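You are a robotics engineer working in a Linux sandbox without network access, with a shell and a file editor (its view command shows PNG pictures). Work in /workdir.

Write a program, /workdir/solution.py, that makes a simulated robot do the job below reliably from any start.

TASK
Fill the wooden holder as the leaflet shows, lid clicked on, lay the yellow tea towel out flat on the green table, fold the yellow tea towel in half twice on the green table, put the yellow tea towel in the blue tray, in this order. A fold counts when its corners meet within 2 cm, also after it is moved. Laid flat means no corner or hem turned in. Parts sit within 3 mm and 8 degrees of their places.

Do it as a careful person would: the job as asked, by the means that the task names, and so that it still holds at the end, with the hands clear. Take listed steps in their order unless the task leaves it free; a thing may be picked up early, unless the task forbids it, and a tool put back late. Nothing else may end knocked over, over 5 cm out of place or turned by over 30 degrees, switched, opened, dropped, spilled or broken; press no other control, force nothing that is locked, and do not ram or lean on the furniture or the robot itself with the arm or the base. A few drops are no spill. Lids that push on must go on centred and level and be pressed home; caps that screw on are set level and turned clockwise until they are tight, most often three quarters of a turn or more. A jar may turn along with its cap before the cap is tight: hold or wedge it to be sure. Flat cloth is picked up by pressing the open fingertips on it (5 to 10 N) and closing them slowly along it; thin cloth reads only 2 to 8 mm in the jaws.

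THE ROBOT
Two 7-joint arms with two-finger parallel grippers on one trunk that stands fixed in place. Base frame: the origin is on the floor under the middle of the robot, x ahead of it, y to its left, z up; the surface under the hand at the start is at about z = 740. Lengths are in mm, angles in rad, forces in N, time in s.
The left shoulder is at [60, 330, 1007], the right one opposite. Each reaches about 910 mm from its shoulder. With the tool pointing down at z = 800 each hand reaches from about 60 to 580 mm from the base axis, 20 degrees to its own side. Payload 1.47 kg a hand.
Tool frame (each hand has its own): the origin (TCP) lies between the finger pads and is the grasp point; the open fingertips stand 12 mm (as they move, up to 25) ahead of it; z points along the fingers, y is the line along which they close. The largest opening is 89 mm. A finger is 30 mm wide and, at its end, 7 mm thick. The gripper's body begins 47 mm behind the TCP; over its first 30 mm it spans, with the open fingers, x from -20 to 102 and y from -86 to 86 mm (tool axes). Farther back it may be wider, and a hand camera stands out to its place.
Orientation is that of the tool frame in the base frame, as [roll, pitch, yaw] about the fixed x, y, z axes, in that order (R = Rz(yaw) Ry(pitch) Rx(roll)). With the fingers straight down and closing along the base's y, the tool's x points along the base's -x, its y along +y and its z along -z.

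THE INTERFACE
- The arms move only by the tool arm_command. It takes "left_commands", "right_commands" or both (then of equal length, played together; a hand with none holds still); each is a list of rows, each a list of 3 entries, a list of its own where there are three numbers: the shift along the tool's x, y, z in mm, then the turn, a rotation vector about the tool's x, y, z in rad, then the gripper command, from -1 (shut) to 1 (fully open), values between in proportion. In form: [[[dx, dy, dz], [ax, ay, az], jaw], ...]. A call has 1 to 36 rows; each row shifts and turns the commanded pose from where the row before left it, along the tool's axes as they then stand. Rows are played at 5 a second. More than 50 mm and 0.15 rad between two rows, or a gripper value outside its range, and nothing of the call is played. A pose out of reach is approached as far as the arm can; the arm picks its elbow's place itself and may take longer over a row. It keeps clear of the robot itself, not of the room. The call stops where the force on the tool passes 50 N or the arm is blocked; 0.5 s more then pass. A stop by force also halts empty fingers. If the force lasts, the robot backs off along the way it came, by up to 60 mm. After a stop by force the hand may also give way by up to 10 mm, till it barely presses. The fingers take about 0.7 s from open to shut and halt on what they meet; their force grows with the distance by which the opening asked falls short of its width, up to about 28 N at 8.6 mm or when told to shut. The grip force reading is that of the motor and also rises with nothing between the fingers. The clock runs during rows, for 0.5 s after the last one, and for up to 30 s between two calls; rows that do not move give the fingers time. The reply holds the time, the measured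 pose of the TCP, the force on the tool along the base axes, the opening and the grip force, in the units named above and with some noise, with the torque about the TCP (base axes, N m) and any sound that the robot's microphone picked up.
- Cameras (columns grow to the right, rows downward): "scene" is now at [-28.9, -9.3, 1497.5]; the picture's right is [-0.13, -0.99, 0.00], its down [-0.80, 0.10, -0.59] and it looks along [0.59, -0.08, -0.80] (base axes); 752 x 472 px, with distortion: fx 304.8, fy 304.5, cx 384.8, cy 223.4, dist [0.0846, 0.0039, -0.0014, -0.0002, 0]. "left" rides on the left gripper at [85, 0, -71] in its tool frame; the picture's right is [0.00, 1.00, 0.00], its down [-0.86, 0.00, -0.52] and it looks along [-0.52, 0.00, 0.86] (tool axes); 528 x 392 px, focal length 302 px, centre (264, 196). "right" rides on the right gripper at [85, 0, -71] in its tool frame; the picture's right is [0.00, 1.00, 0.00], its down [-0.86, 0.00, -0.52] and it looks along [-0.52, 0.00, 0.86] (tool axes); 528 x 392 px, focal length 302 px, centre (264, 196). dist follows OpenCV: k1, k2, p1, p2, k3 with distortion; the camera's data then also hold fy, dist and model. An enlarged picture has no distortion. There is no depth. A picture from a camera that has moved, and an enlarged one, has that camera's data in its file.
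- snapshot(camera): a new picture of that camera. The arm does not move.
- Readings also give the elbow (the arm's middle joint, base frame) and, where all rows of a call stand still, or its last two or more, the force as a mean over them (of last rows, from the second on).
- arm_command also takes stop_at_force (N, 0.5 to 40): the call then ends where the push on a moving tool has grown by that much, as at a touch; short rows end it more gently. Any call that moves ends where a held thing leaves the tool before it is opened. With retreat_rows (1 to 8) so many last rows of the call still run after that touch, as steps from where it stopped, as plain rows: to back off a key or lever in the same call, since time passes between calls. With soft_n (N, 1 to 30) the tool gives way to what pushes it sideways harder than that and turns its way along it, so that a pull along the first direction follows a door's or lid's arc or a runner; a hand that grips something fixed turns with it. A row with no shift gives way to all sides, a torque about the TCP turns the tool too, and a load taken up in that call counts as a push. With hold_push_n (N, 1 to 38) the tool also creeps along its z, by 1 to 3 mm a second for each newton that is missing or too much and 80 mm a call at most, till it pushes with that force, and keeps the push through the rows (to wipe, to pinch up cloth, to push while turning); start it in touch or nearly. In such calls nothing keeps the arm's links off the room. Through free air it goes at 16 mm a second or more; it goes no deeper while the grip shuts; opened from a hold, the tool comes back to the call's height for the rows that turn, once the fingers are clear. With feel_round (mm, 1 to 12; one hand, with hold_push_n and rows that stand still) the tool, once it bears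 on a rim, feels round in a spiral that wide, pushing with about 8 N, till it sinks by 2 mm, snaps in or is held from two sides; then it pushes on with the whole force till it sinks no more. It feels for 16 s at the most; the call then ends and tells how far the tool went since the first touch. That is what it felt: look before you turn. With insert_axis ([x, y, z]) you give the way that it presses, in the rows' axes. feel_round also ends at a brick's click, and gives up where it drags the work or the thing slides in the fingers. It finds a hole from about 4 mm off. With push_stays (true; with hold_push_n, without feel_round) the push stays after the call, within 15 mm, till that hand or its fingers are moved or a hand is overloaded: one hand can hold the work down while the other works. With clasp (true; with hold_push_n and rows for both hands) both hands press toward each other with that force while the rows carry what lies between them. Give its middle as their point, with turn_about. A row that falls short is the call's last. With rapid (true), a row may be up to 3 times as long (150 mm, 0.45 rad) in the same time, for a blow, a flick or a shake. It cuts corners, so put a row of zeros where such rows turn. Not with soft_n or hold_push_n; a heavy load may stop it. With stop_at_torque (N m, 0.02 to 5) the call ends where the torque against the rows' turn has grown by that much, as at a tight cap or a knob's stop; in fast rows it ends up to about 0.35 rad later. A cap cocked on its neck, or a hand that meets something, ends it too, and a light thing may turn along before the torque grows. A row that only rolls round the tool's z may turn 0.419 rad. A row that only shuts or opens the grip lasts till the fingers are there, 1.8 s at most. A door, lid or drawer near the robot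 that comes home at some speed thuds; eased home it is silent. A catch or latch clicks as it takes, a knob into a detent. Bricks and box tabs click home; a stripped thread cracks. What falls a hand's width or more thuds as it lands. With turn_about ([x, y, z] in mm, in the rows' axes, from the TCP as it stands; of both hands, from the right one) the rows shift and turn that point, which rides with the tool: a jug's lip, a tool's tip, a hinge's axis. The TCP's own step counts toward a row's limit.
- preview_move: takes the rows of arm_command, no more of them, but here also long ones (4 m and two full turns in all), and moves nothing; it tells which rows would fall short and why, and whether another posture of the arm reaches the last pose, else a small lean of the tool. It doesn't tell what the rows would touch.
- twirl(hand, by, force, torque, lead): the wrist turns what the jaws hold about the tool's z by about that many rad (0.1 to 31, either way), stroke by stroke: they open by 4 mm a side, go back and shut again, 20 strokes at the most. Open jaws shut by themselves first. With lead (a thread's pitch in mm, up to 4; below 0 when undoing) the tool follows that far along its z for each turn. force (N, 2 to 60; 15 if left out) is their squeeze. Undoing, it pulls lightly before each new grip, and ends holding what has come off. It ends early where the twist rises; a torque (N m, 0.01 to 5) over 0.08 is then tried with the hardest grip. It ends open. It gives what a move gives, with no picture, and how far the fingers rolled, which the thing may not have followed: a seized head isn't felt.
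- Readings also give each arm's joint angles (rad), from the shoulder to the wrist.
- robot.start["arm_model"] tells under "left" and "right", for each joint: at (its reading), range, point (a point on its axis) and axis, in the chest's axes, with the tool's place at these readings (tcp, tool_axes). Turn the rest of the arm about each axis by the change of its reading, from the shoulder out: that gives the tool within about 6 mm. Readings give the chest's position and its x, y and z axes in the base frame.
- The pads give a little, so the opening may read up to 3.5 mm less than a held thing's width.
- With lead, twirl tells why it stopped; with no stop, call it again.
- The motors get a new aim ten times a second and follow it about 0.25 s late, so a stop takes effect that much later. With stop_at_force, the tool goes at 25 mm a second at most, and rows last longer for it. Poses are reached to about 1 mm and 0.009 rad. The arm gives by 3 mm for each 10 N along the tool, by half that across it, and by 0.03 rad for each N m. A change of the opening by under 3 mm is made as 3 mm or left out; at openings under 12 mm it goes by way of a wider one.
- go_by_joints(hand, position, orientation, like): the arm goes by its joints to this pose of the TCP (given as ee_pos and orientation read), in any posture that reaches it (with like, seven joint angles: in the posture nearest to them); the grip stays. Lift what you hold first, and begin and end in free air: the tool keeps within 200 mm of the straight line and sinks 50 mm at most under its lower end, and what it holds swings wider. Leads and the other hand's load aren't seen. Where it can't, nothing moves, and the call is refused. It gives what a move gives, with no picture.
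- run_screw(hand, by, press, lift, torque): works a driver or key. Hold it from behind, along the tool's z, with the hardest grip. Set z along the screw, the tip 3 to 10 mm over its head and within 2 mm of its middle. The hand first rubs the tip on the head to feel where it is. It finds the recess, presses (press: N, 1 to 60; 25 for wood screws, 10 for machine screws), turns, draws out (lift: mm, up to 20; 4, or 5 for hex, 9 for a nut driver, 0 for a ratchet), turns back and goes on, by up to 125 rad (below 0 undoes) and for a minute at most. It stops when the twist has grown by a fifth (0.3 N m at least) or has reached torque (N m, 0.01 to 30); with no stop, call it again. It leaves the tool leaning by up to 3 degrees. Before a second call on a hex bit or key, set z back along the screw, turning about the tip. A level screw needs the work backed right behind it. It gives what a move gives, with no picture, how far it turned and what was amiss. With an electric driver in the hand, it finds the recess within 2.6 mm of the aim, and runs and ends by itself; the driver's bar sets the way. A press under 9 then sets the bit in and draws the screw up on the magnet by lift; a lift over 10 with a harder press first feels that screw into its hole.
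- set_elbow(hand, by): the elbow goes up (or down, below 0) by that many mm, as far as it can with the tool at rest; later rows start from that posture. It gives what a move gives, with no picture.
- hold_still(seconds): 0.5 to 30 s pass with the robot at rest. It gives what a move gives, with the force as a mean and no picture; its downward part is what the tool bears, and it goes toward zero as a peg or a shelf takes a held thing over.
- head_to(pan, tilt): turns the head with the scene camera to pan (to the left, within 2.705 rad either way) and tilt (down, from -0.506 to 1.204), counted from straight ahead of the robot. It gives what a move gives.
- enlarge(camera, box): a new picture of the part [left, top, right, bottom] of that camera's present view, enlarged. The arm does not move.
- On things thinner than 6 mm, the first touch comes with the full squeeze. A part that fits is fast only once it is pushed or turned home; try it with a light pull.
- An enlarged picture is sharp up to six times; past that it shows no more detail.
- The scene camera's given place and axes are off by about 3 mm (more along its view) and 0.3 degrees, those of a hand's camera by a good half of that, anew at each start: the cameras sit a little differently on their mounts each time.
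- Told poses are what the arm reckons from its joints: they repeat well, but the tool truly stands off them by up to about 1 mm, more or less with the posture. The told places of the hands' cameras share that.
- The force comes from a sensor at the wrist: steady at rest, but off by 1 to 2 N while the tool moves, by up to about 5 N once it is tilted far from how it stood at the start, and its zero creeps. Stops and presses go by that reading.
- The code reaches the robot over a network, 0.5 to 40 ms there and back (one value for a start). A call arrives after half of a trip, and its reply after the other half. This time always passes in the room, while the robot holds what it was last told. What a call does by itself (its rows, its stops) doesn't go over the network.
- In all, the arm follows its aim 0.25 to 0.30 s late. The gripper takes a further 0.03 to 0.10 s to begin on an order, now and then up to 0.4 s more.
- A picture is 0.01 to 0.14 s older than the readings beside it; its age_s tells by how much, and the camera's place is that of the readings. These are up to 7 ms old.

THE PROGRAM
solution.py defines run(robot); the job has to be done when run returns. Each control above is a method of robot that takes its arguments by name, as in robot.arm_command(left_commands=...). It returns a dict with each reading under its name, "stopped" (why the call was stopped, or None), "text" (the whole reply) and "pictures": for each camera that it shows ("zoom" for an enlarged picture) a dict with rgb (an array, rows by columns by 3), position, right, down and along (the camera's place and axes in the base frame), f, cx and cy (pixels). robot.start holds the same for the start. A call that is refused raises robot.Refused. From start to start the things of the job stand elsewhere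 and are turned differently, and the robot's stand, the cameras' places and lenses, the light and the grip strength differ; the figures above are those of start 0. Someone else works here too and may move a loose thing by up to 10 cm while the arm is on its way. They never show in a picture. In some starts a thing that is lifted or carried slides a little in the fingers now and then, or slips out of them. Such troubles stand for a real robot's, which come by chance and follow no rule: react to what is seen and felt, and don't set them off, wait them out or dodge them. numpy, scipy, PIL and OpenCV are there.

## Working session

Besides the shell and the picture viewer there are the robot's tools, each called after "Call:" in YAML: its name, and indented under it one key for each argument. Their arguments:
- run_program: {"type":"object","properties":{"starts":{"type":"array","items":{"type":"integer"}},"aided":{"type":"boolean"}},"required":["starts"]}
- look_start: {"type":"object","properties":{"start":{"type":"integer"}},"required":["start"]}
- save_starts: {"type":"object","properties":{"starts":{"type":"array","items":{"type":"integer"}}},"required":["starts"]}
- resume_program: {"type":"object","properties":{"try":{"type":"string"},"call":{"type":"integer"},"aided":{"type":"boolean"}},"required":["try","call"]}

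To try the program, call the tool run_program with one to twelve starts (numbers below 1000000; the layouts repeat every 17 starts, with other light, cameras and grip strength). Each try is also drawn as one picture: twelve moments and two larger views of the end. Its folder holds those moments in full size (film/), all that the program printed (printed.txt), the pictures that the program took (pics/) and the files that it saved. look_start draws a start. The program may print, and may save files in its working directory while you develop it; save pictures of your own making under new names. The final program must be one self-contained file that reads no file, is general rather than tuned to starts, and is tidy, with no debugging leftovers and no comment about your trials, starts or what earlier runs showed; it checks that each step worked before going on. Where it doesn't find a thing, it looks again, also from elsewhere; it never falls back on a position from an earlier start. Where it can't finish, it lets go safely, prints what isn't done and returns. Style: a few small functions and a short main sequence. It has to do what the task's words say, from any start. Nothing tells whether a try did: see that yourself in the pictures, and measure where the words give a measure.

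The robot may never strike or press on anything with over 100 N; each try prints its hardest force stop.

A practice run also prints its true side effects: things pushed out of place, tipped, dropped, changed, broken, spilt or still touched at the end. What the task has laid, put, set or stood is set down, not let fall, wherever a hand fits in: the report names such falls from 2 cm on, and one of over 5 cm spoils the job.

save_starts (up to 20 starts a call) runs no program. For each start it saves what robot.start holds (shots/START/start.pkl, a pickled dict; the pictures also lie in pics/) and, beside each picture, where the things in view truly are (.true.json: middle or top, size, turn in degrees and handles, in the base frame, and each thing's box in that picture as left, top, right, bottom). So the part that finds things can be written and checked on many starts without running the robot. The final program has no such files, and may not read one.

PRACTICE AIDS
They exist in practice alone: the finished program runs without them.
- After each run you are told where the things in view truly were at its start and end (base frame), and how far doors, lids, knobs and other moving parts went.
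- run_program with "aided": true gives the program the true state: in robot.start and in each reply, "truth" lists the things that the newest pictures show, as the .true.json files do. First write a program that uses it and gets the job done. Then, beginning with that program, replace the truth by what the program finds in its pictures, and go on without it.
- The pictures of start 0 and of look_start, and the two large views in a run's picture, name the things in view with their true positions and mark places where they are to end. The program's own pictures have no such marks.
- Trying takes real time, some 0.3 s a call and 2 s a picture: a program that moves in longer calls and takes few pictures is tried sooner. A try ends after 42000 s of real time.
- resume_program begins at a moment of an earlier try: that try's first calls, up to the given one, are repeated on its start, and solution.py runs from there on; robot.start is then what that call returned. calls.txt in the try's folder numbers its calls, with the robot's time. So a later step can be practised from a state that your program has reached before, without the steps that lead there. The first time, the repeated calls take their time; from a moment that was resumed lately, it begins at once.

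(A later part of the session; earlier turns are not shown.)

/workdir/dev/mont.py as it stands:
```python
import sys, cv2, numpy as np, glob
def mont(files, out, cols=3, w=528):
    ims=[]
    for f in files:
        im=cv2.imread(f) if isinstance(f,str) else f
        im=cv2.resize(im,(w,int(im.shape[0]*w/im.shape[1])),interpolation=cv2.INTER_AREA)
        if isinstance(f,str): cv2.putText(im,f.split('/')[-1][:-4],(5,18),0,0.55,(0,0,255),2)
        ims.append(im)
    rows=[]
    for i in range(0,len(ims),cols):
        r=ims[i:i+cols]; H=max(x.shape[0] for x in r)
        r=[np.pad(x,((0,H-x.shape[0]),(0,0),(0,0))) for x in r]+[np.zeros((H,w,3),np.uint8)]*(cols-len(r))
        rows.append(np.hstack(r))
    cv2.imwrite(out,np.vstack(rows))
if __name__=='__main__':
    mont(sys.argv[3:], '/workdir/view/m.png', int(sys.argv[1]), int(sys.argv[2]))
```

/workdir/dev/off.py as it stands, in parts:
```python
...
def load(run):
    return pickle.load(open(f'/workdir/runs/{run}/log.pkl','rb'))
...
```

```bash
cd /workdir; cat dev/holder.py
```

```text
# ---------------------------------------------------------------- filling the holder

HAND = "left"
CLEAR = TABLE + 78  # a carried part's underside passes over everything at this height
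PECKS = [np.vstack([[0, 0], circle(radius, count)]) - [0.9, 0]  # rounds of tries around a seat, in the hand's axes
         for radius, count in [(1, 4), (1.6, 7), (2.6, 11)]]


def finger_blinds(rig):
    """Solids that hold the two fingers."""
    hand, gap = rig.pose(HAND), rig.width(HAND)
    finger = prism(box(37, 22), -finger_reach(gap) - 2, 40)
    return [placed(hand, finger + [0, side * (gap / 2 + 9), 0]) for side in (-1, 1)]


def grasp_pose(part, at, turn, pitch):
    """The hand's pose when it holds the part whose underside is at `at`."""
    askew = abs(pitch - at[4:] @ heading(turn))
    tips = placed(at, [0, 0, part.tips + 15 * np.sin(askew) * (part.tips < 10)])
    return tips_at(pose(at, 0, turn, pitch * heading(turn)), tips, part.width)


def room_around(view, part, at, table):
    """A map of how far the table is free around a part."""
    grid = Map(at[:2] - 90, at[:2] + 90, 1.5)
    taken = grid.layer(view, ~colours(view)["green"], TABLE + 15) > 0.5
    taken &= ((grid.xy > table[0] + 15) & (grid.xy < table[1] - 15)).all(-1)
    for solid in solids_of(part):
        own = view.on_plane(view.pixels(placed(at, solid)), TABLE + 15)
        taken &= ~ndimage.binary_dilation(grid.filled(own), iterations=3)
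    taken[0, 0] = True
    return grid, ndimage.distance_transform_edt(~taken) * grid.cell


class Filling:
    """Puts the parts into the holder, with the left hand."""

    def __init__(self, rig, table):
        self.rig, self.table = rig, table
        self.filled, self.spots, self.holder = [], {}, None
        self.levels = []  # the table's height as the hand's camera has seen it

    def levelled(self, p):
        return pose(p, np.median(self.levels), p[3])

    def overviews(self):
        """Views of the parts' side of the table: the head's first, then the hand's from several places."""
        rig, (low, high) = self.rig, self.table
        rig.park(HAND)
        area = np.array([[low[0], high[1]], [low[0], high[1] - 700], [low[0] + 480, high[1] - 350]])
        yield rig.close_view("scene", rig.view("scene"), at_height(area, TABLE))
        for ahead, across in [(120, 170), (330, 170), (330, 430), (120, 430), (120, 700)]:
            yield rig.look(HAND, (min(low[0] + ahead, 650), high[1] - across), 260)

    def seat(self, part):
        return pose(placed(self.holder, part.seat), self.holder[2] + part.seat[2], self.holder[3])

    def seated_solids(self):
        return [placed(self.seat(part), solid * [1.1, 1.1, 1]) for part in self.filled for solid in solids_of(part)]

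    def is_loose(self, xy):
        inside = (abs(turned(xy - self.holder[:2], -self.holder[3])) < np.array(HOLDER[:2]) / 2).all()
        return not inside and (xy > self.table[0] - 25).all() and (xy < self.table[1] + 25).all()

    def survey(self, view):
        """Notes where the view shows the parts that are still to go in."""
        grid = Map(self.table[0] + [-25, 350], self.table[1] + [-100, 25], 1.25)
        for part in RINGS + [STAMPS[0], POT, LID]:
            if part.kind == "stamp" or part not in self.filled:
                self.spots[self.key(part)] = [xy for xy in spot_parts(view, grid, part) if self.is_loose(xy)][:6]

    @staticmethod
    def key(part):
        return part.kind if part.kind == "stamp" else part.name

    def find_holder(self):
        """Fixes the holder's pose with the hand's camera, starting where it was seen last."""
        rig, views, guess = self.rig, self.overviews(), self.holder
        while True:
            if guess is not None:
                rig.rise(HAND, TABLE + 160)
                rig.move({HAND: upright(HAND, guess, TABLE + 210)}, step=30, rest=1)
                view = rig.view(HAND)
                found = spot_holder(view, Map(guess[:2] - 260, guess[:2] + 260, 4), self.filled)
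                note("holder", guess, found)
                if found is not None:
                    break
            view = next(views, None)
            if view is None:
                raise Trouble("the holder is nowhere to be seen")
            guess = spot_holder(view, Map(*self.table, 4), self.filled)
            if guess is not None and self.holder is None:
                self.holder = guess
                self.survey(view)
        if self.levels:
            found[3] = self.holder[3] + wrap(found[3] - self.holder[3], np.pi)
        elif np.linalg.norm(self.holder[:2] - found[:2]) < 15:
            rig.scene_error = self.holder[:3] - at_height(found[:2], TABLE)
        self.levels.append(found[2])
        self.holder = self.levelled(found)
        return view

    def inspect(self, xy, parts):
        """Looks at a place from above; gives (part, pose, view) if one of the parts stands there or near."""
        for _ in range(2):
            view = self.rig.look(HAND, xy, 130)
            near = [spot for spot in spot_parts(view, Map(xy - 140, xy + 140, 1.25), parts[0]) if self.is_loose(spot)]
            if not near:
                note("nothing at", xy, parts[0].name)
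                return None
            last, xy = xy, min(near, key=lambda spot: np.linalg.norm(spot - xy))
            if np.linalg.norm(xy - last) < 30:
                break
        close = self.rig.close_view(HAND, view, prism(box(75, 75) + xy, TABLE, TABLE + 50))
        p, share, part = max(((*fit_loose(close, part, xy), part) for part in parts), key=lambda fit: fit[1])
        note("inspect", part.name, p[:4], share)
        if share < (0.75 if part.kind == "stamp" else 0.55):
            return None
        self.levels.append(p[2])
        return part, self.levelled(p), view

    def find(self, parts):
        views = self.overviews()
        while True:
            spots = self.spots.get(self.key(parts[0]), [])
            while spots:
                if found := self.inspect(spots.pop(0), parts):
                    return found
            view = next(views, None)
            if view is None:
                raise Trouble(f"the {parts[0].name} is nowhere to be seen")
            self.survey(view)

    def choose_grasp(self, part, at, grid, room):
        """The hand's pose on the part: with room for the fingers, and in reach here and over the seat."""
        fingers = np.array([[x, side * (part.width / 2 + y)] for x in range(-16, 17, 4) for y in (5, 12, 19)
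                            for side in (-1, 1)])
        choices = []
        for twist in np.arange(-2.0, 2.01, 0.1):
            turn = bearing(HAND, at) + twist
            for pitch in np.arange(0, 0.4, 0.04):
                grasp = grasp_pose(part, raised(at, TABLE - np.median(self.levels)), turn, pitch)
                over = carried(grasp, at, self.goal(part, at, grasp))
                if in_reach(HAND, raised(grasp, 70)) and in_reach(HAND, raised(over, 70)):
                    free = min(grid.value(room, turned(fingers, turn) + at[:2]).min(), 10)
                    choices.append((abs(twist) + abs(over[3] - bearing(HAND, over)) + 12 * pitch - free, grasp))
                    break
        if not choices:
            raise Trouble(f"the {part.name} is out of reach")
        return min(choices, key=lambda choice: choice[0])[1]

    def goal(self, part, held, hand):
        """The pose on its seat that the held part gets to with the wrist least turned."""
        seat = self.seat(part)
        turn = held[3] + bearing(HAND, seat) - hand[3]
        if part.sides:
            turn += wrap(seat[3] - turn, 2 * np.pi / part.sides)
        elif part.kind != "ring":  # the fingers pass between the stamps' stems
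            turn += wrap(seat[3] - bearing(HAND, seat), np.pi / 2)
        return pose(seat, seat[2], turn)

    def holds(self, part):
        return abs(self.rig.width(HAND) - part.width + 1.5) < 4

    def grip(self, part):
        """Shuts the fingers on the part; tells whether they hold it."""
        rig, here = self.rig, self.rig.pose(HAND)
        rig.move({HAND: here}, gap=part.width + 4, rest=1)
        rig.move({HAND: here}, gap=part.width - 10, rest=2)
        if self.holds(part):
            return True
        note("EMPTY", rig.width(HAND))
        self.let_go(part)
        return False

    def let_go(self, part):
        self.rig.move({HAND: self.rig.pose(HAND)}, gap=part.width + 10, rest=2)

    def draw_clear(self, part, at, grid, room):
        """Slides a part that is hemmed in to where there is room, with the shut fingers in it or on it."""
        rig, (low, high) = self.rig, self.table
        way = max(circle(1, 16), key=lambda way: grid.value(room, at[:2] + np.outer([25, 45, 65], way)).sum())
        top = tips_at(upright(HAND, at, TABLE + 70), at_height(at[:2], TABLE + part.height + 8), 0)
        rig.rise(HAND)
        rig.move({HAND: [raised(top, 60), top]}, gap=0, step=15, rest=1)
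        rig.move({HAND: raised(top, -part.height - 4)}, step=3, stop_at_force=4)
        shift = np.clip(at[:2] + 45 * way, low + 40, high - 40) - at[:2]
        rig.move({HAND: rig.pose(HAND) + np.r_[shift, 0, 0, 0, 0]}, step=8, hold_push_n=4)
        rig.move({HAND: raised(rig.pose(HAND), 50)}, step=15)

    def pick(self, part, at, view):
        """Grips the part; gives its pose between the fingers, or None."""
        rig, (grid, room) = self.rig, room_around(view, part, at, self.table)
        grasp = self.choose_grasp(part, at, grid, room)
        above = raised(grasp, part.height - part.tips + 12)
        rig.move({HAND: [raised(grasp, 70), above]}, gap=part.width + 18, step=30, rest=2)
        view = rig.view(HAND)
        seen, share = fit_pose(view, part_edges(view, part), at, [3, 3, 0, 0.1 * bool(part.sides), 0, 0],
                               finger_blinds(rig))
        note("pregrasp", (seen - at)[:4], share, grasp[3:])
        if share < 0.15 or np.linalg.norm(seen[:2] - at[:2]) > (12 if share > 0.7 else 5):
            keep("pregrasp", view, at=at, part=part.name, blinds=finger_blinds(rig))
            return None
        grasp[:2] += seen[:2] - at[:2]
        if rig.move({HAND: grasp}, step=5, stop_at_force=6):
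            note("BUMP")
            if part.kind != "stamp":
                self.draw_clear(part, seen, grid, room)
            return None
        if not self.grip(part):
            return None
        across = heading(grasp[3] + np.pi / 2)
        seen[:2] -= (seen[:2] - rig.pose(HAND)[:2]) @ across * across
        return seen

    def carry(self, held, to, **options):
        """Moves the held part to a pose; gives the pose that it has then."""
        hand = self.rig.pose(HAND)
        self.rig.move({HAND: carried(hand, held, to)}, **options)
        return carried(held, hand, self.rig.pose(HAND))

    def compare(self, part, held):
        """Fits the held part and the holder in one picture; gives the part's pose and whether the holder is there."""
        rig = self.rig
        view, blinds = rig.view(HAND), finger_blinds(rig)
        close = rig.close_view(HAND, view, placed(held, prism(circle(max(part.width, 36) / 2 + 6), 0, part.height)))
        edges, spin = part_edges(close, part), 0.1 * bool(part.sides)
        seen, share = fit_pose(close, edges, held, [2, 2, 0, spin, 0.03, 0.03], blinds)
        slid, better = fit_pose(close, edges, held, [4, 4, 4, 3 * spin, 0.1, 0.1], blinds, (8, 5, 3, 1.5, 0.8))
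        note("   free fit", np.r_[(slid - held)[:3] @ frame(rig.pose(HAND)), np.degrees((slid - held)[3:])], better)
        if better > share + 0.2:
            seen, share = slid, better
        blinds += [placed(seen, solid * [1.15, 1.15, 1]) for solid in solids_of(part)] + self.seated_solids()
        holder, agree = fit_pose(view, holder_edges(view, self.filled), self.levelled(self.holder),
                                 [5, 5, 0, 0.1, 0, 0], blinds, (9, 5, 3, 1.5, 0.8))
        note("compare part", np.r_[(seen - held)[:3] @ frame(rig.pose(HAND)), np.degrees((seen - held)[3:])], round(share, 2),
             "holder", np.r_[(holder - self.holder)[:3], np.degrees((holder - self.holder)[3])], round(agree, 2))
        keep("compare", view, close=vars(close), held=held, seen=seen, holder=holder, guess=self.holder, blinds=blinds,
             part=part.name, hand=rig.pose(HAND), width=rig.width(HAND), filled=[p.name for p in self.filled])
        if agree > 0.45:
            self.holder = holder
        return seen if share > 0.3 else held, agree > 0.45

    def align(self, part, held):
        """Brings the held part over its seat; gives its pose, or None if it has left the fingers."""
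        rig = self.rig
        held = self.carry(held, raised(held, CLEAR - held[2]), step=20)
        for _ in range(6):
            if self.holds(part):
                goal = self.goal(part, held, rig.pose(HAND))
                held = self.carry(held, raised(goal, CLEAR - goal[2]), step=20, rest=2)
            if not self.holds(part):
                return None
            held, there = self.compare(part, held)
            if not there:
                hand = rig.pose(HAND)
                self.find_holder()
                held = carried(held, hand, rig.pose(HAND))
            elif np.linalg.norm((held - self.goal(part, held, rig.pose(HAND)))[[0, 1, 3]] * [1, 1, 60]) < 6:
                return held
        raise Trouble("the holder does not keep its place")

    def insert(self, part, held):
        """Lowers the part into its seat and lets go of it there; tells whether that worked."""
        for pecks in PECKS:
            held = self.align(part, held)
            if held is None:
                return False
            goal = self.goal(part, held, self.rig.pose(HAND))
            held = self.carry(held, raised(goal, held[2] - goal[2]))
            held = self.carry(held, raised(goal, part.depth + 4), step=12, rest=1)
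            for offset in turned(pecks, self.rig.pose(HAND)[3]):
                aim = goal + np.r_[offset, 0, 0, 0, 0]
                held = self.carry(held, raised(aim, part.depth + 3), rest=1)
                held = self.carry(held, raised(aim, -3), step=1.5, stop_at_force=4)
                note("down", offset, (held - goal)[:3], self.rig.force(HAND), self.rig.width(HAND), (self.rig.state["stopped"] or "")[:60])
                if not self.holds(part):
                    return False
                if held[2] - goal[2] < 3:
                    self.let_go(part)
                    return True
                held = self.carry(held, raised(held, goal[2] + part.depth + 3 - held[2]))
        return False

    def put_back(self, part, grasp):
        """Sets a part that is still in the fingers down where it was picked up."""
        if self.holds(part):
            rig, over = self.rig, raised(grasp, CLEAR - TABLE)
            rig.move({HAND: [raised(rig.pose(HAND), max(over[2] - rig.pose(HAND)[2], 0)), over, raised(grasp, 15)]}, step=20)
            rig.move({HAND: raised(grasp, -5)}, step=3, stop_at_force=4)
            self.let_go(part)

    def is_seated(self, part, view):
        """Whether a view from above the holder shows the part in its seat."""
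        seat = self.seat(part)
        close = self.rig.close_view(HAND, view, placed(seat, prism(circle(40), 0, part.height)))
        p, share = fit_pose(close, part_edges(close, part), seat, [3, 3, 3, 0.1 * bool(part.sides), 0.1, 0.1])
        note("seated?", part.name, p - seat, share)
        return share > 0.4 and np.linalg.norm((p - seat)[:3]) < 3.5 and np.linalg.norm((p - seat)[3:]) < 0.13

    def find_fallen(self, part, xy, lying):
        """The pose of a part that has fallen near xy, and how well the pictures agree."""
        rig, others = self.rig, [(done, self.seat(done)) for done in self.filled]
        for reach, height in [(130, 190), (30, 150)]:
            view = rig.look(HAND, xy, height)
            at, share = fit_fallen(view, part, xy, reach, self.holder, others, lying)
            note("fallen", at, share, [t for n, t in TAP.truth.items() if part.name.split()[0] in n])
            keep("fallen", view, at=at, part=part.name, xy=xy, holder=self.holder, filled=[p.name for p in self.filled])
            xy = at[:2]
        close = rig.close_view(HAND, view, prism(box(90, 90) + xy, at[2], at[2] + part.height))
        keep("fallen close", close, at=at, part=part.name)
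        at, share = fit_pose(close, part_edges(close, part), at, [4, 4, 6, 0.2 * bool(part.sides), 0.2, 0.2], slack=0.2 + lying)
        return at, share * (at[2] > TABLE - 15)

    def stand_up(self, part, at, home):
        """Takes a part that leans, lies or is on the holder back to its old place; tells whether the fingers got it."""
        rig, turn, tilt = self.rig, bearing(HAND, at), np.linalg.norm(at[4:])
        if part.kind == "ring" and is_lying(at) and at[4:] @ heading(turn) > 0:  # either side may be its top
            at = pose_of(placed(at, [0, 0, part.height]), frame(at) * [1, -1, -1], 0)
        if tilt > 0.15:
            turn += wrap(angle_of(-at[4:]) - turn, np.pi * (1 + is_lying(at)))
        pitch = np.clip(at[4:] @ heading(turn), -0.35 * (part.kind != "ring" or not is_lying(at)), 0.8)
        grasp = grasp_pose(part, at, turn, pitch)
        rig.move({HAND: raised(grasp, 70)}, gap=part.width + 18, rest=1)
        rig.move({HAND: raised(grasp, -3)}, step=5, stop_at_force=6)
        if not self.grip(part):
            return False
        held = self.carry(at, raised(at, max(CLEAR + 10 - at[2], 40)), step=20)
        level = pose(home, CLEAR, at[3], is_lying(at) * (tilt + pitch - 0.9) * unit(at[4:]))  # the rest it tips by itself
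        held = self.carry(self.carry(held, level, step=20), raised(level, TABLE + 35 - CLEAR), step=20)
        self.carry(held, raised(level, TABLE - 5 - CLEAR), step=3, stop_at_force=4)
        self.let_go(part)
        return True

    def recover(self, part, home):
        """Sees where a part has fallen, and stands it up if need be; tells whether it has fallen into its seat."""
        xy = self.rig.pose(HAND)[:2]
        note("SLIPPED", self.rig.width(HAND), xy, self.rig.state["stopped"])
        if np.linalg.norm(xy - self.seat(part)[:2]) < 60 and self.is_seated(part, self.find_holder()):
            return True
        for aside, lying in product([(0, 0), (-70, 0), (-30, -70), (-30, 70)], (False, True)):
            at, share = self.find_fallen(part, xy + aside, lying)
            note("   fallen close", at, share)
            if share < 0.5:
                continue
            xy = at[:2]
            if np.linalg.norm(at[4:]) < 0.2 and self.is_loose(xy):
                break
            if self.stand_up(part, at, home):
                xy = home[:2]
                break
            if np.linalg.norm(xy - self.seat(part)[:2]) < 60 and self.is_seated(part, self.find_holder()):
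                return True
        self.spots[self.key(part)].insert(0, xy)
        return False

    def click_lid(self):
        """Presses the lid home with the shut fingers."""
        rig = self.rig
        top = raised(self.seat(LID), LID.height)
        for _ in range(3):
            rig.rise(HAND, top[2] + 60)
            above = upright(HAND, top, top[2] + 45, bearing(HAND, top) + np.pi / 2)
            lowest = np.clip(np.linalg.norm(above[4:]) * 150, 0, 6) * unit(above[4:])  # a leaning tip bears on its edge
            above = tips_at(above, top[:3] + [*lowest, 12], 0)
            rig.move({HAND: above}, gap=0, rest=2)
            rig.sounds.clear()
            rig.move({HAND: raised(above, -20)}, step=1.5, stop_at_force=5)
            note("touch", (rig.pose(HAND) - above)[:3])
            for _ in range(20):
                force = rig.force(HAND)
                if rig.sounds or np.linalg.norm(force) > 43:
                    break
                rig.move({HAND: rig.pose(HAND) + np.r_[0.15 * force[:2], -2.5, 0, 0, 0]}, step=1)
                note("pressed", (rig.pose(HAND) - above)[:3], rig.force(HAND), rig.sounds, rig.state["stopped"])
            rig.move({HAND: raised(rig.pose(HAND), 40)})
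            if any("snap" in sound or "click" in sound for sound in rig.sounds):
                return
        raise Trouble("the lid did not click")

    def place(self, parts):
        """Puts one of these parts into the holder."""
        for _ in range(8):
            part, at, view = self.find(parts)
            held = self.pick(part, at, view)
            if held is None:
                self.spots[self.key(part)].insert(0, at[:2])
                continue
            grasp = self.rig.pose(HAND)
            try:
                seated = self.insert(part, held)
            finally:
                self.put_back(part, grasp)
            if seated or self.recover(part, at):
                self.filled.append(part)
                return
        raise Trouble(f"the {part.name} is not in the holder")

    def fill(self):
        self.find_holder()
        for parts in [[ring] for ring in RINGS] + [STAMPS] * 4 + [[POT], [LID]]:
            self.place([part for part in parts if part not in self.filled])
        self.click_lid()
        self.check()

    def shows(self, part, view):
        seat = self.seat(part)
        p, share = fit_pose(view, part_edges(view, part), seat, [3, 3, 0, 0.1 * bool(part.sides), 0, 0], slack=0.4)
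        note("check", part.name, p - seat, share)
        return share > 0.45 and np.linalg.norm((p - seat)[:2]) < 3.5

    def check(self):
        """Makes sure that the parts which show from above are in their seats."""
        view = self.find_holder()
        keep("filled", view, holder=self.holder)
        for part in STAMPS + [RINGS[-1], LID]:
            if not (self.shows(part, view) or self.is_seated(part, view)):
                raise Trouble(f"the {part.name} does not sit in its place")
```

```bash
cd /workdir; cat dev/parts.py; cat dev/kin.py; cat dev/e26.py
```

```text
# ---------------------------------------------------------------- maps of the table

TABLE_TINT = np.float32([-0.32, -0.21])
TABLE_THICKNESS = 35.0


def tints(view):
    """Each pixel's red and blue against its green, on a log scale, with the camera's colour cast taken out."""
    logs = np.log(cv2.GaussianBlur(view.rgb.astype(np.float32), (0, 0), 0.7) + 6)
    tint = logs[..., [0, 2]] - logs[..., [1]]
    table = (abs(tint - TABLE_TINT) < 0.16).all(-1)
    if table.mean() > 0.05:
        tint += TABLE_TINT - np.median(tint[table], axis=0)
    return tint[..., 0], tint[..., 1]


def colours(view):
    """Masks of the picture by kind of colour."""
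    red, blue = tints(view)
    return {"green": (red < -0.14) & (blue < 0.05), "red": red > 0.55, "blue": (red < -0.15) & (blue > 0.15),
            "warm": (red > 0) & (red < 0.5) & (blue < -0.22), "reddish": red > 0.05,
            "pink": (red > 0.17) & (blue > -0.25), "pale": (red > -0.14) & (red < 0.2) & (blue > -0.25),
            "yellow": (red > -0.05) & (red < 0.45) & (blue + red < -0.33)}


class Map:
    """A grid over the table: rows run along x, columns along y."""

    def __init__(self, low, high, cell):
        self.low, self.cell = np.array(low, float), cell
        self.shape = tuple(np.ceil((np.array(high) - self.low) / cell).astype(int))
        self.xy = self.low + cell * np.indices(self.shape).transpose(1, 2, 0)

    def layer(self, view, image, z):
        """The image laid onto the level z; 0 where the picture does not reach."""
        return np.nan_to_num(sample(image, view.pixels(at_height(self.xy, z))))

    def value(self, layer, points):
        cells = (np.asarray(points) - self.low) / self.cell
        return ndimage.map_coordinates(np.float32(layer), np.moveaxis(cells, -1, 0), order=1, mode="nearest")

    def filled(self, outline):
        cells = (cv2.convexHull(np.float32(outline))[:, 0] - self.low) / self.cell
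        return cv2.fillConvexPoly(np.zeros(self.shape, np.uint8), np.int32(cells[:, ::-1].round()), 1) > 0

    def mean_in(self, layer, inside, radius):
        """At each cell, the mean of the layer over the offsets for which inside(offsets) holds."""
        n = int(radius / self.cell) + 1
        kernel = np.float32(inside(self.cell * (np.indices((2 * n + 1,) * 2).transpose(1, 2, 0) - n)))
        return cv2.filter2D(layer, -1, kernel / kernel.sum(), borderType=cv2.BORDER_CONSTANT)

    def ring_mean(self, layer, inner, outer):
        return self.mean_in(layer, lambda d: (np.hypot(*d.T).T >= inner) & (np.hypot(*d.T).T <= outer), outer)

    def peaks(self, score, least, apart):
        """Places of the local maxima, best first."""
        places, score = [], score.copy()
        while score.max() > least:
            places.append(self.xy[np.unravel_index(score.argmax(), self.shape)])
            score[np.linalg.norm(self.xy - places[-1], axis=-1) < apart] = least
        return places


def largest_patch(mask):
    labels, count = ndimage.label(mask)
    return labels == 1 + np.bincount(labels.ravel(), minlength=2)[1:].argmax() if count else mask


def find_table(view):
    """The lowest and the highest corner of the green table top."""
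    grid = Map((150, -950), (1350, 850), 3)
    green = largest_patch(ndimage.binary_opening(grid.layer(view, colours(view)["green"], TABLE) > 0.5, iterations=3))
    top = grid.xy[green]
    if len(top) < 20000:
        return None
    fronts = grid.xy[green.argmax(0), 0, 0][green.any(0)]
    near = top[top[:, 0] < np.median(fronts) + 250]
    apron = TABLE_THICKNESS * (np.median(fronts) - view.eye[0]) / (view.eye[2] - TABLE + TABLE_THICKNESS)
    return (np.array([np.percentile(fronts, 30) + apron + 5, np.percentile(near[:, 1], 0.3)]),
            np.array([np.percentile(top[:, 0], 99.5), np.percentile(near[:, 1], 99.7)]))


# ---------------------------------------------------------------- the holder and its parts

@dataclass(frozen=True, eq=False)
class Part:
    name: str
    kind: str
    width: float    # where it is gripped
    height: float
    tips: float     # how far above its underside the fingertips hold it
    seat: tuple     # its underside's place in the holder's frame
    depth: float    # how far it sinks into or over its seat
    foot: np.ndarray = None
    sides: int = 0  # turns that look alike; 0 if it is round


HOLDER = (241.4, 101.2, 18.0)
RINGS = [Part(name + " ring", "ring", 58 - 9 * k, 16, 9 if k else 5, (-78, 0, 18 + 10 * k), 10)
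         for k, name in enumerate(["large", "medium", "small", "tiny"])]
STAMPS = [Part(name + " stamp", "stamp", 14, 50, 27, seat, 8, foot, sides) for name, seat, foot, sides in [
    ("round", (-18, -25, 10), circle(12), 0), ("square", (-18, 25, 10), box(22, 22), 4),
    ("triangular", (34, -27, 10), turned(circle(17, 3), np.pi / 2), 3), ("oblong", (34, 25, 10), box(32, 16), 2)]]
POT = Part("dye pot", "pot", 40, 30, 14, (87, 0, 10), 8, circle(20))
CONE = np.vstack([prism(circle(27), 18, 28), at_height(circle(14), 58)]) + RINGS[0].seat * np.array([1, 1, 0])
LID = Part("lid", "lid", 40, 13, 3, (87, 0, 34), 6)


def solids_of(part):
    if part.kind == "stamp":
        return [prism(part.foot, 0, 12.6), np.vstack([prism(circle(7), 12.6, 48), at_height(circle(5), 50)])]
    if part.kind == "pot":
        return [prism(circle(20), 0, 23.3), prism(circle(16), 23.3, 30)]
    return [np.vstack([prism(circle(part.width / 2), 0, part.height - 1),
                       at_height(circle(part.width / 2 - (part.kind == "lid")), part.height)])]


def rim(outline, z):
    return along_sides(at_height(outline, z), 2)


def is_lying(p):
    return np.linalg.norm(p[4:]) > 1.2


def part_edges(view, part):
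    """The edges that fit_pose lays on a picture of this part."""
    if part.kind == "ring":
        bright, grey, radius = channel(view, [0, 0, 1]), 80 * tints(view)[0], part.width / 2
        top = [(bright, *rim(circle(radius), 16)), (bright, *rim(circle(radius - 1.6)[::-1], 16))]
        return lambda p: [(grey, *silhouette(view, p, solids_of(part)))] if is_lying(p) else top
    if part.kind == "pot":
        red, bright = channel(view, [1, -1, 0]), channel(view, [0, 0, 1])
        return lambda p: [(red, *rim(circle(13.5), 30)), (bright, *silhouette(view, p, solids_of(part)))]
    tint = channel(view, [0, -1, 1] if part.kind == "lid" else [1, -1.6, 0])
    return lambda p: [(tint, *silhouette(view, p, solids_of(part)))]


def holder_edges(view, filled):
    """The board's outline and the rims of the holes that are still empty."""
    tint, bright, holes = 80 * tints(view)[0], channel(view, [1, 0, 0]), []
    for part in STAMPS + [POT]:
        if part not in filled:
            points, ways = rim(part.foot[::-1] + part.seat[:2], HOLDER[2])
            holes.append((bright, points + np.cross([0, 0, 1], ways), ways))

    def edges(p):
        points, ways = silhouette(view, p, [prism(box(*HOLDER[:2]), 2, HOLDER[2])])
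        straight = (abs(points[:, :2]) < np.array(HOLDER[:2]) / 2 - 10).any(1)
        straight &= ~covered(view, placed(p, points), [placed(p, CONE)], 3)
        return [(tint, points[straight], ways[straight])] + holes

    return edges


def spot_parts(view, grid, part):
    """Places on the table where the picture suggests a part of this kind, best first."""
    colour = colours(view)
    if part.kind == "stamp":
        stem = np.mean([grid.layer(view, colour["red"], TABLE + z) for z in range(3, 50, 5)], axis=0)
        above = grid.layer(view, colour["red"], TABLE + 50)
        return grid.peaks(grid.ring_mean(stem, 0, 6) - 0.3 * grid.ring_mean(above, 9, 12), 0.68, 20)
    z, radius = TABLE + part.height, part.width / 2
    if part.kind == "ring":
        bright = grid.layer(view, view.rgb.min(2), z)
        ridge = np.clip(ndimage.white_tophat(bright, 5) / 20, 0, 1)
        score = grid.ring_mean(ridge, radius - 2, radius + 0.3) - grid.ring_mean(ridge, radius - 7, radius - 4)
        return grid.peaks(score * grid.ring_mean(grid.layer(view, colour["green"], z), 0, radius - 4), 0.3, 20)
    if part.kind == "pot":
        red, pale = grid.layer(view, colour["pink"], z), grid.layer(view, colour["pale"], z)
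        return grid.peaks(grid.ring_mean(red, 0, 12) * grid.ring_mean(pale, 14.5, 17), 0.4, 20)
    blue, green = grid.layer(view, colour["blue"], z), grid.layer(view, colour["green"], z)
    return grid.peaks(grid.ring_mean(blue, 0, 18) * grid.ring_mean(green, 26, 32), 0.35, 30)


def fit_loose(view, part, xy):
    """Pose of the part if it stands near xy, and how well the picture agrees."""
    guess = pose(xy, TABLE, 0)
    if part.kind == "stamp":
        tint, red = channel(view, [1, -1.6, 0]), colours(view)["reddish"]
        knob = [np.vstack([prism(circle(7), 30, 48), at_height(circle(5), 50)])]
        guess = fit_pose(view, lambda p: [(tint, *silhouette(view, p, knob))], guess, [3, 3, 0, 0, 0, 0])[0]

        def overlap(p):
            mask = np.zeros(red.shape, np.uint8)
            cv2.fillConvexPoly(mask, cv2.convexHull(np.int32(view.pixels(placed(p, solids_of(part)[0])))), 1)
            return red[mask > 0].sum()

        turns = np.arange(0, 2 * np.pi / part.sides, 0.1) if part.sides else [0]
        guess = max((pose(guess, TABLE, turn) for turn in turns), key=overlap)
    slack = 0.6 if part.kind == "ring" else 0.2  # blur widens a thin, bright rim
    return fit_pose(view, part_edges(view, part), guess, [3, 3, 1.5, 0.2 * bool(part.sides), 0, 0], slack=slack)


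def stencil(view, part, p):
    """The pixels where the part shows its colour at this pose."""
    shape = np.zeros(view.rgb.shape[:2], np.uint8)
    if part.kind == "ring" and not is_lying(p):
        top = at_height(circle(part.width / 2 - 0.8), part.height)
        return cv2.polylines(shape, [np.int32(view.pixels(placed(p, top)).round())], True, 1, 2)
    for solid in solids_of(part):
        cv2.fillConvexPoly(shape, cv2.convexHull(np.int32(view.pixels(placed(p, solid)).round())), 1)
    return shape


def fit_fallen(view, part, xy, reach, holder, others, lying):
    """Pose of a part that stands, leans or else lies within reach of xy, and how well the picture agrees."""
    colour, spread = colours(view), np.ones((9, 9), np.uint8)
    ridge = np.clip(ndimage.white_tophat(view.rgb.min(2), 5) / 20, 0, 1) * (1 - 0.5 * colour["warm"])
    pale = colour["pale"] & (view.rgb.max(2) > 60)
    sign = np.float32({"ring": pale if lying else ridge, "stamp": colour["red"], "lid": colour["blue"],
                       "pot": pale | colour["pink"]}[part.kind])
    for other, p in others:
        sign[cv2.dilate(stencil(view, other, p), spread[:7, :7]) > 0] = 0
    cells = np.indices(sign.shape)[::-1].transpose(1, 2, 0)
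    near = np.linalg.norm(view.on_plane(cells, TABLE + 20) - xy, axis=-1) < reach
    board = holder[:2] + turned(box(*HOLDER[:2]), holder[3])

    def best_place(tilt, way, z, around):
        p = pose(around, 0, way, tilt * heading(way))
        points = np.vstack(solids_of(part)) @ frame(p).T
        foot = points[points[:, 2] < points[:, 2].min() + 1].mean(0)
        p[2] = TABLE + z - foot[2]
        on_board = np.zeros(sign.shape, np.uint8)
        cv2.fillConvexPoly(on_board, np.int32(view.pixels(at_height(board - foot[:2], p[2]))), 1)
        shape = cv2.getRectSubPix(stencil(view, part, p), (161, 161), view.pixels(p[:3]).round().tolist())
        band = cv2.dilate(shape, spread) - shape
        score = cv2.filter2D(sign, -1, shape / (shape.sum() + 1) - band / (band.sum() + 1)) * (near & (on_board == (z > 0)))
        p[:2] = view.on_plane(np.unravel_index(score.argmax(), score.shape)[::-1], p[2])
        return score.max(), p

    def merit(fit):
        shape = stencil(view, part, fit[0])
        return fit[1] * (sign * shape).sum() / (shape.sum() + 1) * (1 - 0.2 * np.linalg.norm(fit[0][4:]))

    lies = product([np.pi / 2] if lying else [0, 0.2, 0.4, 0.6, 0.9], np.arange(0, 6.2, np.pi / (6 + 6 * lying)), [0, 18, 40])
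    guesses = [best_place(*lie, best_place(*lie, xy)[1]) for lie in lies if lie[0] or not lie[1]]
    edges, leeway = part_edges(view, part), [5, 5, 8, 0.5 * bool(part.sides), 0.2, 0.2]
    fits = [fit_pose(view, edges, p, leeway, (), (3, 2, 1.5, 0.8)) for _, p in sorted(guesses, key=lambda g: -g[0])[:12]]
    return max(((p, share * (p[2] > TABLE - 15)) for p, share in fits), key=merit)


def spot_holder(view, grid, filled):
    """The holder's pose from a picture that shows all of it, or None."""
    colour = colours(view)
    green = grid.layer(view, colour["green"], TABLE + 14)
    wood = grid.layer(view, (colour["warm"] | colour["red"]) & ~colour["yellow"], TABLE + 14)
    turns = np.radians(np.arange(0, 180, 5))

    def beyond(offsets, turn):
        return (abs(turned(offsets, -turn)) - np.array(HOLDER[:2]) / 2).max(-1)

    scores = np.array([grid.mean_in(wood - green, lambda d: beyond(d, turn) < 0, 135)
                       + grid.mean_in(green - wood, lambda d: abs(beyond(d, turn) - 10) < 6, 155) for turn in turns])
    for xy in grid.peaks(scores.max(0), 0.7, 60)[:3]:
        turn = turns[np.argmax([grid.value(score, [xy])[0] for score in scores])]
        guess = fit_pose(view, holder_edges(view, STAMPS + [POT]), pose(xy, TABLE, turn), [5, 5, 0, 0.1, 0, 0],
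                         reaches=(12, 8, 5))[0]
        fits = [fit_pose(view, holder_edges(view, filled), guess + [0, 0, 0, flip, 0, 0], [5, 5, 3, 0.1, 0, 0])
                for flip in (0, np.pi)]
        p, share = max(fits, key=lambda fit: fit[1])
        if share > 0.5 and abs(p[2] - TABLE) < 20:
            return p
    return None
import numpy as np, pickle
from scipy.spatial.transform import Rotation as Rot
from scipy.optimize import least_squares
d=pickle.load(open('/workdir/shots/0/start.pkl','rb'))
AM=d['arm_model']
def fk(h,q,full=False):
    m=AM[h]; R=np.eye(3); t=np.zeros(3); pts=[]
    for a,p,q0,qi in zip(m['axis'],m['point'],m['at'],q):
        a=np.array(a)/np.linalg.norm(a); p=np.array(p)
        pts.append(R@p+t+[0,0,1007])
        Ri=Rot.from_rotvec(a*(qi-q0)).as_matrix()
        t=R@(p-Ri@p)+t; R=R@Ri
    out=(R@m['tcp']+t+[0,0,1007], R@np.array(m['tool_axes']).T)
    return out+(np.array(pts),) if full else out
def down(yaw=0.0):
    return Rot.from_euler('z', yaw).as_matrix() @ np.diag([-1., 1., -1.])
def ik(h,p,R,q0):
    lo,hi=np.array(AM[h]['range']).T
    def f(q):
        a,b=fk(h,q)
        return np.r_[a-p,300*Rot.from_matrix(b.T@R).as_rotvec(),0.01*(q-q0)]
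    s=least_squares(f,np.clip(q0,lo+.01,hi-.01),bounds=(lo,hi))
    return s.x,np.linalg.norm(s.fun[:6])
if __name__=='__main__':
    for h in AM:
        print(h,np.round(fk(h,np.zeros(7),True)[2],1),np.round(fk(h,np.zeros(7))[0],1),np.round(fk(h,np.zeros(7))[1],2))
    for i in range(17):
        s=pickle.load(open(f'/workdir/shots/{i}/start.pkl','rb'))
        print(i,s['left_joint angles'],s['right_joint angles'],np.round(fk('left',s['left_joint angles'])[0]-s['left_ee_pos'],1))
    for z in (750,800,900,1000,1100,1200):
      for tilt in (0,0.2,0.4):
        for x in range(600,1000,5):
            q,e=ik('right',np.array([x,-330,z]),Rot.from_euler('y',-tilt).as_matrix()@down(0),np.array([0,.8,0,2,0,1,-3.0]))
            if e>1: print(z,tilt,x-5-60); break
def run(robot):
    robot = Tap(robot); rig = Rig(robot)
    hand = 'right'
    rig.clear_hands()
    for side in (1, -1):
        rig.move({hand: pose((400, -200), 950, bearing(hand, (400, -200)) + wrap(side * np.pi / 2 - bearing(hand, (400, -200))))})
        now = rig.pose(hand)
        for x, y in product((255, 305), (50, -20, -80, -160, -240)):
            out = []
            for tilt in (0.2, 0.35, 0.5, 0.65, 0.8):
                across = np.r_[-np.cos(tilt), 0, -np.sin(tilt)]
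                p = tips_at(pose((x, y), 0, now[3], (tilt, 0)), np.r_[x, y, TABLE - 10] - 35 * across, 70)
                axes = tool_axes(now); turn = Rotation.from_matrix(axes.T @ tool_axes(p)).as_rotvec()
                r = robot.preview_move(right_commands=[[((p - now)[:3] @ axes).tolist(), turn.tolist(), 0.5]])
                out.append(r['text'].splitlines()[0][:110] if 'text' in r else str(r))
            note(side, x, y, '\n    '.join([''] + out))
```

```bash
cd /workdir; ls -d runs/06*; cat runs/066_*/notes.txt | cut -c1-260 | tail -32; for d in runs/06[0-5]*start6; do head -40 $d/notes.txt | cut -c1-200; done
```

```text
runs/060_start104
runs/061_start104
runs/062_start104
runs/063_start104
runs/064_start104
runs/065_start6
runs/066_start104
[0 531s] VARIANT {'gap': 74, 'inset': (54, 0), 'slant': 0, 'aim': (28, 0), 'peel': [(20, 80, 0.9), (130, 250, 0.7)], 'smooth': 0.7, 'push': 6, 'way': [[(-190, 250, 0.7), (-170, 215, 0.7)], [(-90, 160, 0.7), (30, 70, 0.7)], [(85, 14, 0.7)]], 'feature': 'end', '
[3 531s] FOLD1 area 74 [315. 229. 314. 227.] [0.76, 0.73, 0.71, 0.69] [[446, 219, 741], [381, -91, 741], [384, -91, 743], [445, 220, 743]] open 0.51 top 747.0 sides [317.   4. 317.   2.] diag [316. 318.]
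[5 536s]    band 321.67 0.77
[5 536s] side right [637.94  18.93] [-2.33  1.24] -0.19 [[446, 219, 741], [381, -91, 741], [384, -91, 743], [445, 220, 743]] open 0.51 top 747.0 sides [317.   4. 317.   2.] diag [316. 318.]
[12 552s] PINCHED right 78 14 8 ok [5.9] [-0.2 -0.   0. ]
[15 562s]   around across [ 134. -132. -130.  135.] along [ -9. -18. -16. -12.] z [1. 1. 3. 3.] w 74.0 5.9
[19 566s]   shut across [ 111. -110. -109.  110.] along [-19. -27. -24. -20.] z [1. 1. 3. 2.] w 3.5 5.9
[23 574s]   draped 162.81 [[520, 146, 801], [512, 151, 805], [501, 151, 816], [537, 145, 810]] open 0.06 top 969.0 sides [10. 16. 37. 19.] diag [25. 26.]
[23 574s] place [489.57 -90.  ] 0 15.0
[25 582s]    release at [array([540.97,  -8.91,  17.63]), array([ 541.41, -170.48,   17.11])]
[33 593s] FOLD2 area 39 [227. 161. 223. 166.] [0.7, 0.64, 0.58, 0.26] [[423, 31, 741], [424, 36, 744], [433, 37, 746], [434, 33, 741]] open 0.26 top 752.0 sides [ 6.  9.  6. 11.] diag [13. 11.]
[33 593s] folded? 2 True [0.26, 0.58, 0.7, 0.64] 100.0
[39 609s] front 375.82 [339.82 -83.74]
[40 609s]   gathered [[344, -170, 734], [339, -169, 733], [339, -160, 736], [346, -159, 727]] open 0.26 top 752.0 sides [ 5.  9. 11. 13.] diag [11. 14.]
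[43 614s]   under across [35. 40. 40. 33.] along [-85. -84. -75. -74.] z [ -6.  -7.  -4. -13.] w 30.0 79.9
[45 616s]   raised across [33. 39. 39. 36.] along [-85. -83. -74. -72.] z [-1.  3.  6. -1.] w 30.0 80.7
[47 618s]   shut across [10. 15. 14. 13.] along [-84. -81. -73. -69.] z [ 5.  9. 16.  4.] w 30.0 4.3
[49 623s]   carried [[450, -142, 981], [455, -154, 991], [474, -158, 1008], [448, -116, 972]] open 0.09 top 1017.0 sides [16. 26. 61. 28.] diag [40. 43.]
[52 630s]   carried [[665, -495, 951], [667, -506, 960], [680, -512, 974], [673, -464, 942]] open 0.09 top 987.0 sides [14. 20. 58. 33.] diag [32. 46.]
[55 635s]   carried [[482, -445, 802], [481, -444, 808], [488, -445, 821], [490, -424, 792]] open 0.23 top 841.0 sides [ 6. 15. 36. 25.] diag [20. 27.]
[58 637s]   carried [[438, -444, 756], [434, -441, 761], [440, -435, 770], [444, -433, 759]] open 0.25 top 783.0 sides [ 7. 12. 12. 13.] diag [17. 13.]
[60 639s]    release at [array([ 466.12, -364.43,   46.28])]
[66 648s] TRAY area 39 [159. 239. 156. 237.] [0.6, 0.57, 0.27, 0.13] [[437, -447, 745], [431, -444, 748], [433, -434, 750], [441, -434, 745]] open 0.27 top 760.0 sides [ 7. 10.  9. 14.] diag [14. 14.]
[66 648s] in tray? 15.83 39182.81
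[66 648s] real 568.87
[8 11s] 1 255 50 
    every row is in reach
    every row is in reach
    every row is in reach
    every row is in reach
    every row is in reach
[13 11s] 1 255 -20 
    every row is in reach
    every row is in reach
    every row is in reach
    every row is in reach
    every row is in reach
[18 11s] 1 255 -80 
    every row is in reach
    every row is in reach
    every row is in reach
    every row is in reach
    every row is in reach
[23 11s] 1 255 -160 
    every row is in reach
    every row is in reach
    every row is in reach
    every row is in reach
    every row is in reach
[28 11s] 1 255 -240 
    every row is in reach
    every row is in reach
    every row is in reach
    right hand would fall short: row 1 (row 1: the arm would meet the robot's body; short by 66.0 mm and 0.175 rad
    right hand would fall short: row 1 (row 1: joint 4 at its end (1 is at the shoulder); short by 85.0 mm and 0.2
[33 11s] 1 305 50 
    every row is in reach
    every row is in reach
    every row is in reach
    every row is in reach
    every row is in reach
[38 11s] 1 305 -20 
    every row is in reach
    every row is in reach
    every row is in reach
```

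View /workdir/start0/pics/000_scene.png

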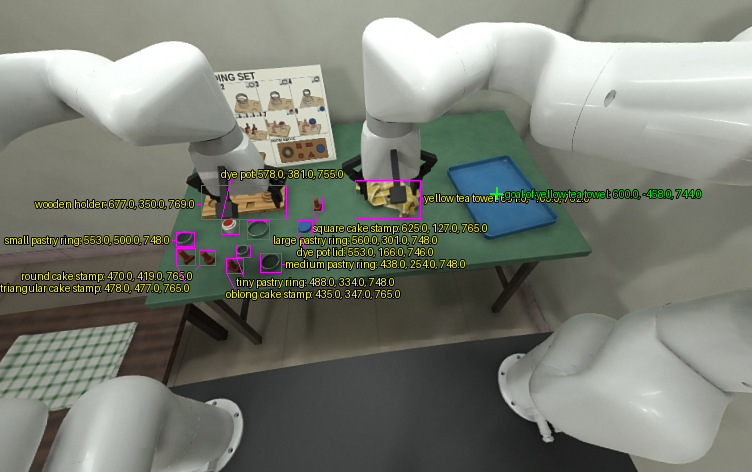

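```bash
cd /workdir; cp dev/towel.py dev/towel14.py; cat dev/edit.py; cat dev/off.py | head -40; cat > dev/m44.py <<'E'
import sys, json, pickle, numpy as np
src=''.join(open(f'/workdir/dev/{n}.py').read() for n in 'base fit parts holder cloth towel dbg'.split())
exec(src)
import glob
# tray estimates on logged observations against the truth
for d in sorted(glob.glob('/workdir/runs/05[01]_start*')):
    txt=open(d+'/notes.txt').read()
    print(d, [l[:140] for l in txt.splitlines() if 'NUDGED' in l])
E
python3 dev/m44.py; ls runs/050_start120; ls shots | tr '\n' ' '; ls shots/3 shots/3/pics; python3 -c "
import json;print([t for t in json.load(open('/workdir/shots/3/pics/000_scene.true.json')) if 'tray' in str(t)])" | cut -c1-900
```

```text
def sub(f, a, b, n=1):
    s=open(f).read(); assert s.count(a)>=1, (f, a[:60]); open(f,'w').write(s.replace(a,b,n))
def between(f, a, b, new):
    s=open(f).read(); i=s.index(a); j=s.index(b,i) if b else len(s); open(f,'w').write(s[:i]+new+s[j:])
import pickle, sys, glob, os, time
sys.path.insert(0,'/workdir/dev')
from mont import mont
for _f in ('base','fit','parts','holder','cloth','towel'):
    if os.path.exists(f'/workdir/dev/{_f}.py'): exec(compile(open(f'/workdir/dev/{_f}.py').read(),_f+'.py','exec'))
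def mkview(d):
    v=View.__new__(View)
    for k in ('rgb','eye','axes','focal','centre','k1'): setattr(v,k,d[k])
    return v
def load(run):
    return pickle.load(open(f'/workdir/runs/{run}/log.pkl','rb'))
def picview(path):
    import json
    d=json.load(open(path[:-4]+'.json')); d['rgb']=cv2.imread(path)[...,::-1].copy()
    return View(d)
def bgr(im): return np.ascontiguousarray(im[...,::-1])
def rectify(v,c,half,z,res,yaw=0):
    hx,hy=(half,half) if np.isscalar(half) else half
    xs=np.arange(-hx,hx,res)+res/2; ys=np.arange(-hy,hy,res)+res/2
    G=np.stack(np.meshgrid(xs,-ys),-1)
    P=at_height(turned(G,yaw)+np.array(c[:2]),z)
    px=v.pixels(P).astype(np.float32)
    return cv2.remap(v.rgb,px[...,0],px[...,1],cv2.INTER_CUBIC)
def dots(im,px,col=(0,255,255),k=1):
    for u,v in np.reshape(px,(-1,2)):
        if abs(u)<5000 and abs(v)<5000: cv2.circle(im,(int(round(((u+.5)*k-.5)*16)),int(round(((v+.5)*k-.5)*16))),12,col,-1,cv2.LINE_AA,4)
    return im
np.set_printoptions(precision=2,suppress=True,linewidth=170)
def loadlog(run):
    out=[]
    with open(f'/workdir/runs/{run}/log.pkl','rb') as f:
        while True:
            try: out.append(pickle.load(f))
            except EOFError: return out
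def note(*a): print(*[round(float(x), 2) if isinstance(x, (float, np.floating)) else x for x in a])
def keep(*a,**k): pass
/workdir/runs/050_start119 []
/workdir/runs/050_start120 ['[222 281s] NUDGED (array([ 614.26, -291.46]), np.float64(-0.27214575565164)) [-18.55 -67.52   0.4   -0.    -0.     0.  ] [0.4 0.5 0.1]']
/workdir/runs/050_start121 []
/workdir/runs/050_start122 []
/workdir/runs/050_start123 ['[230 335s] NUDGED (array([ 613.59, -292.28]), np.float64(-0.30288485116581265)) [-21.78 -68.79   0.2   -0.    -0.01   0.01] [0.8 1.2 0.8]']
/workdir/runs/050_start124 []
/workdir/runs/050_start125 ['[282 378s] NUDGED (array([ 597.85, -351.32]), np.float64(-0.4366272230564321)) [-29.85 -64.89   0.1    0.     0.     0.  ] [0.9 1.  0.1]']
/workdir/runs/050_start126 []
/workdir/runs/050_start127 ['[246 328s] NUDGED (array([ 496.31, -304.76]), np.float64(0.13381100540744573)) [  8.57 -62.59   0.1    0.    -0.     0.  ] [-0.2  1.7  1.9]']
/workdir/runs/050_start128 []
/workdir/runs/050_start129 []
/workdir/runs/050_start130 ['[282 463s] NUDGED (array([ 692.37, -487.39]), np.float64(0.336674744998962)) [ 22.1  -67.96   0.21   0.01   0.     0.  ] [-0.3  1.4  0.3]']
/workdir/runs/051_start104 []
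calls.txt
film
film.png
log.pkl
notes.txt
pics
printed.txt
solution.py
0 1 10 11 12 13 14 15 16 2 3 4 5 6 7 8 9 shots/3:
pics
start.pkl

shots/3/pics:
000_left.json
000_left.png
000_left.true.json
000_right.json
000_right.png
000_right.true.json
000_scene.json
000_scene.png
000_scene.true.json
[]
```

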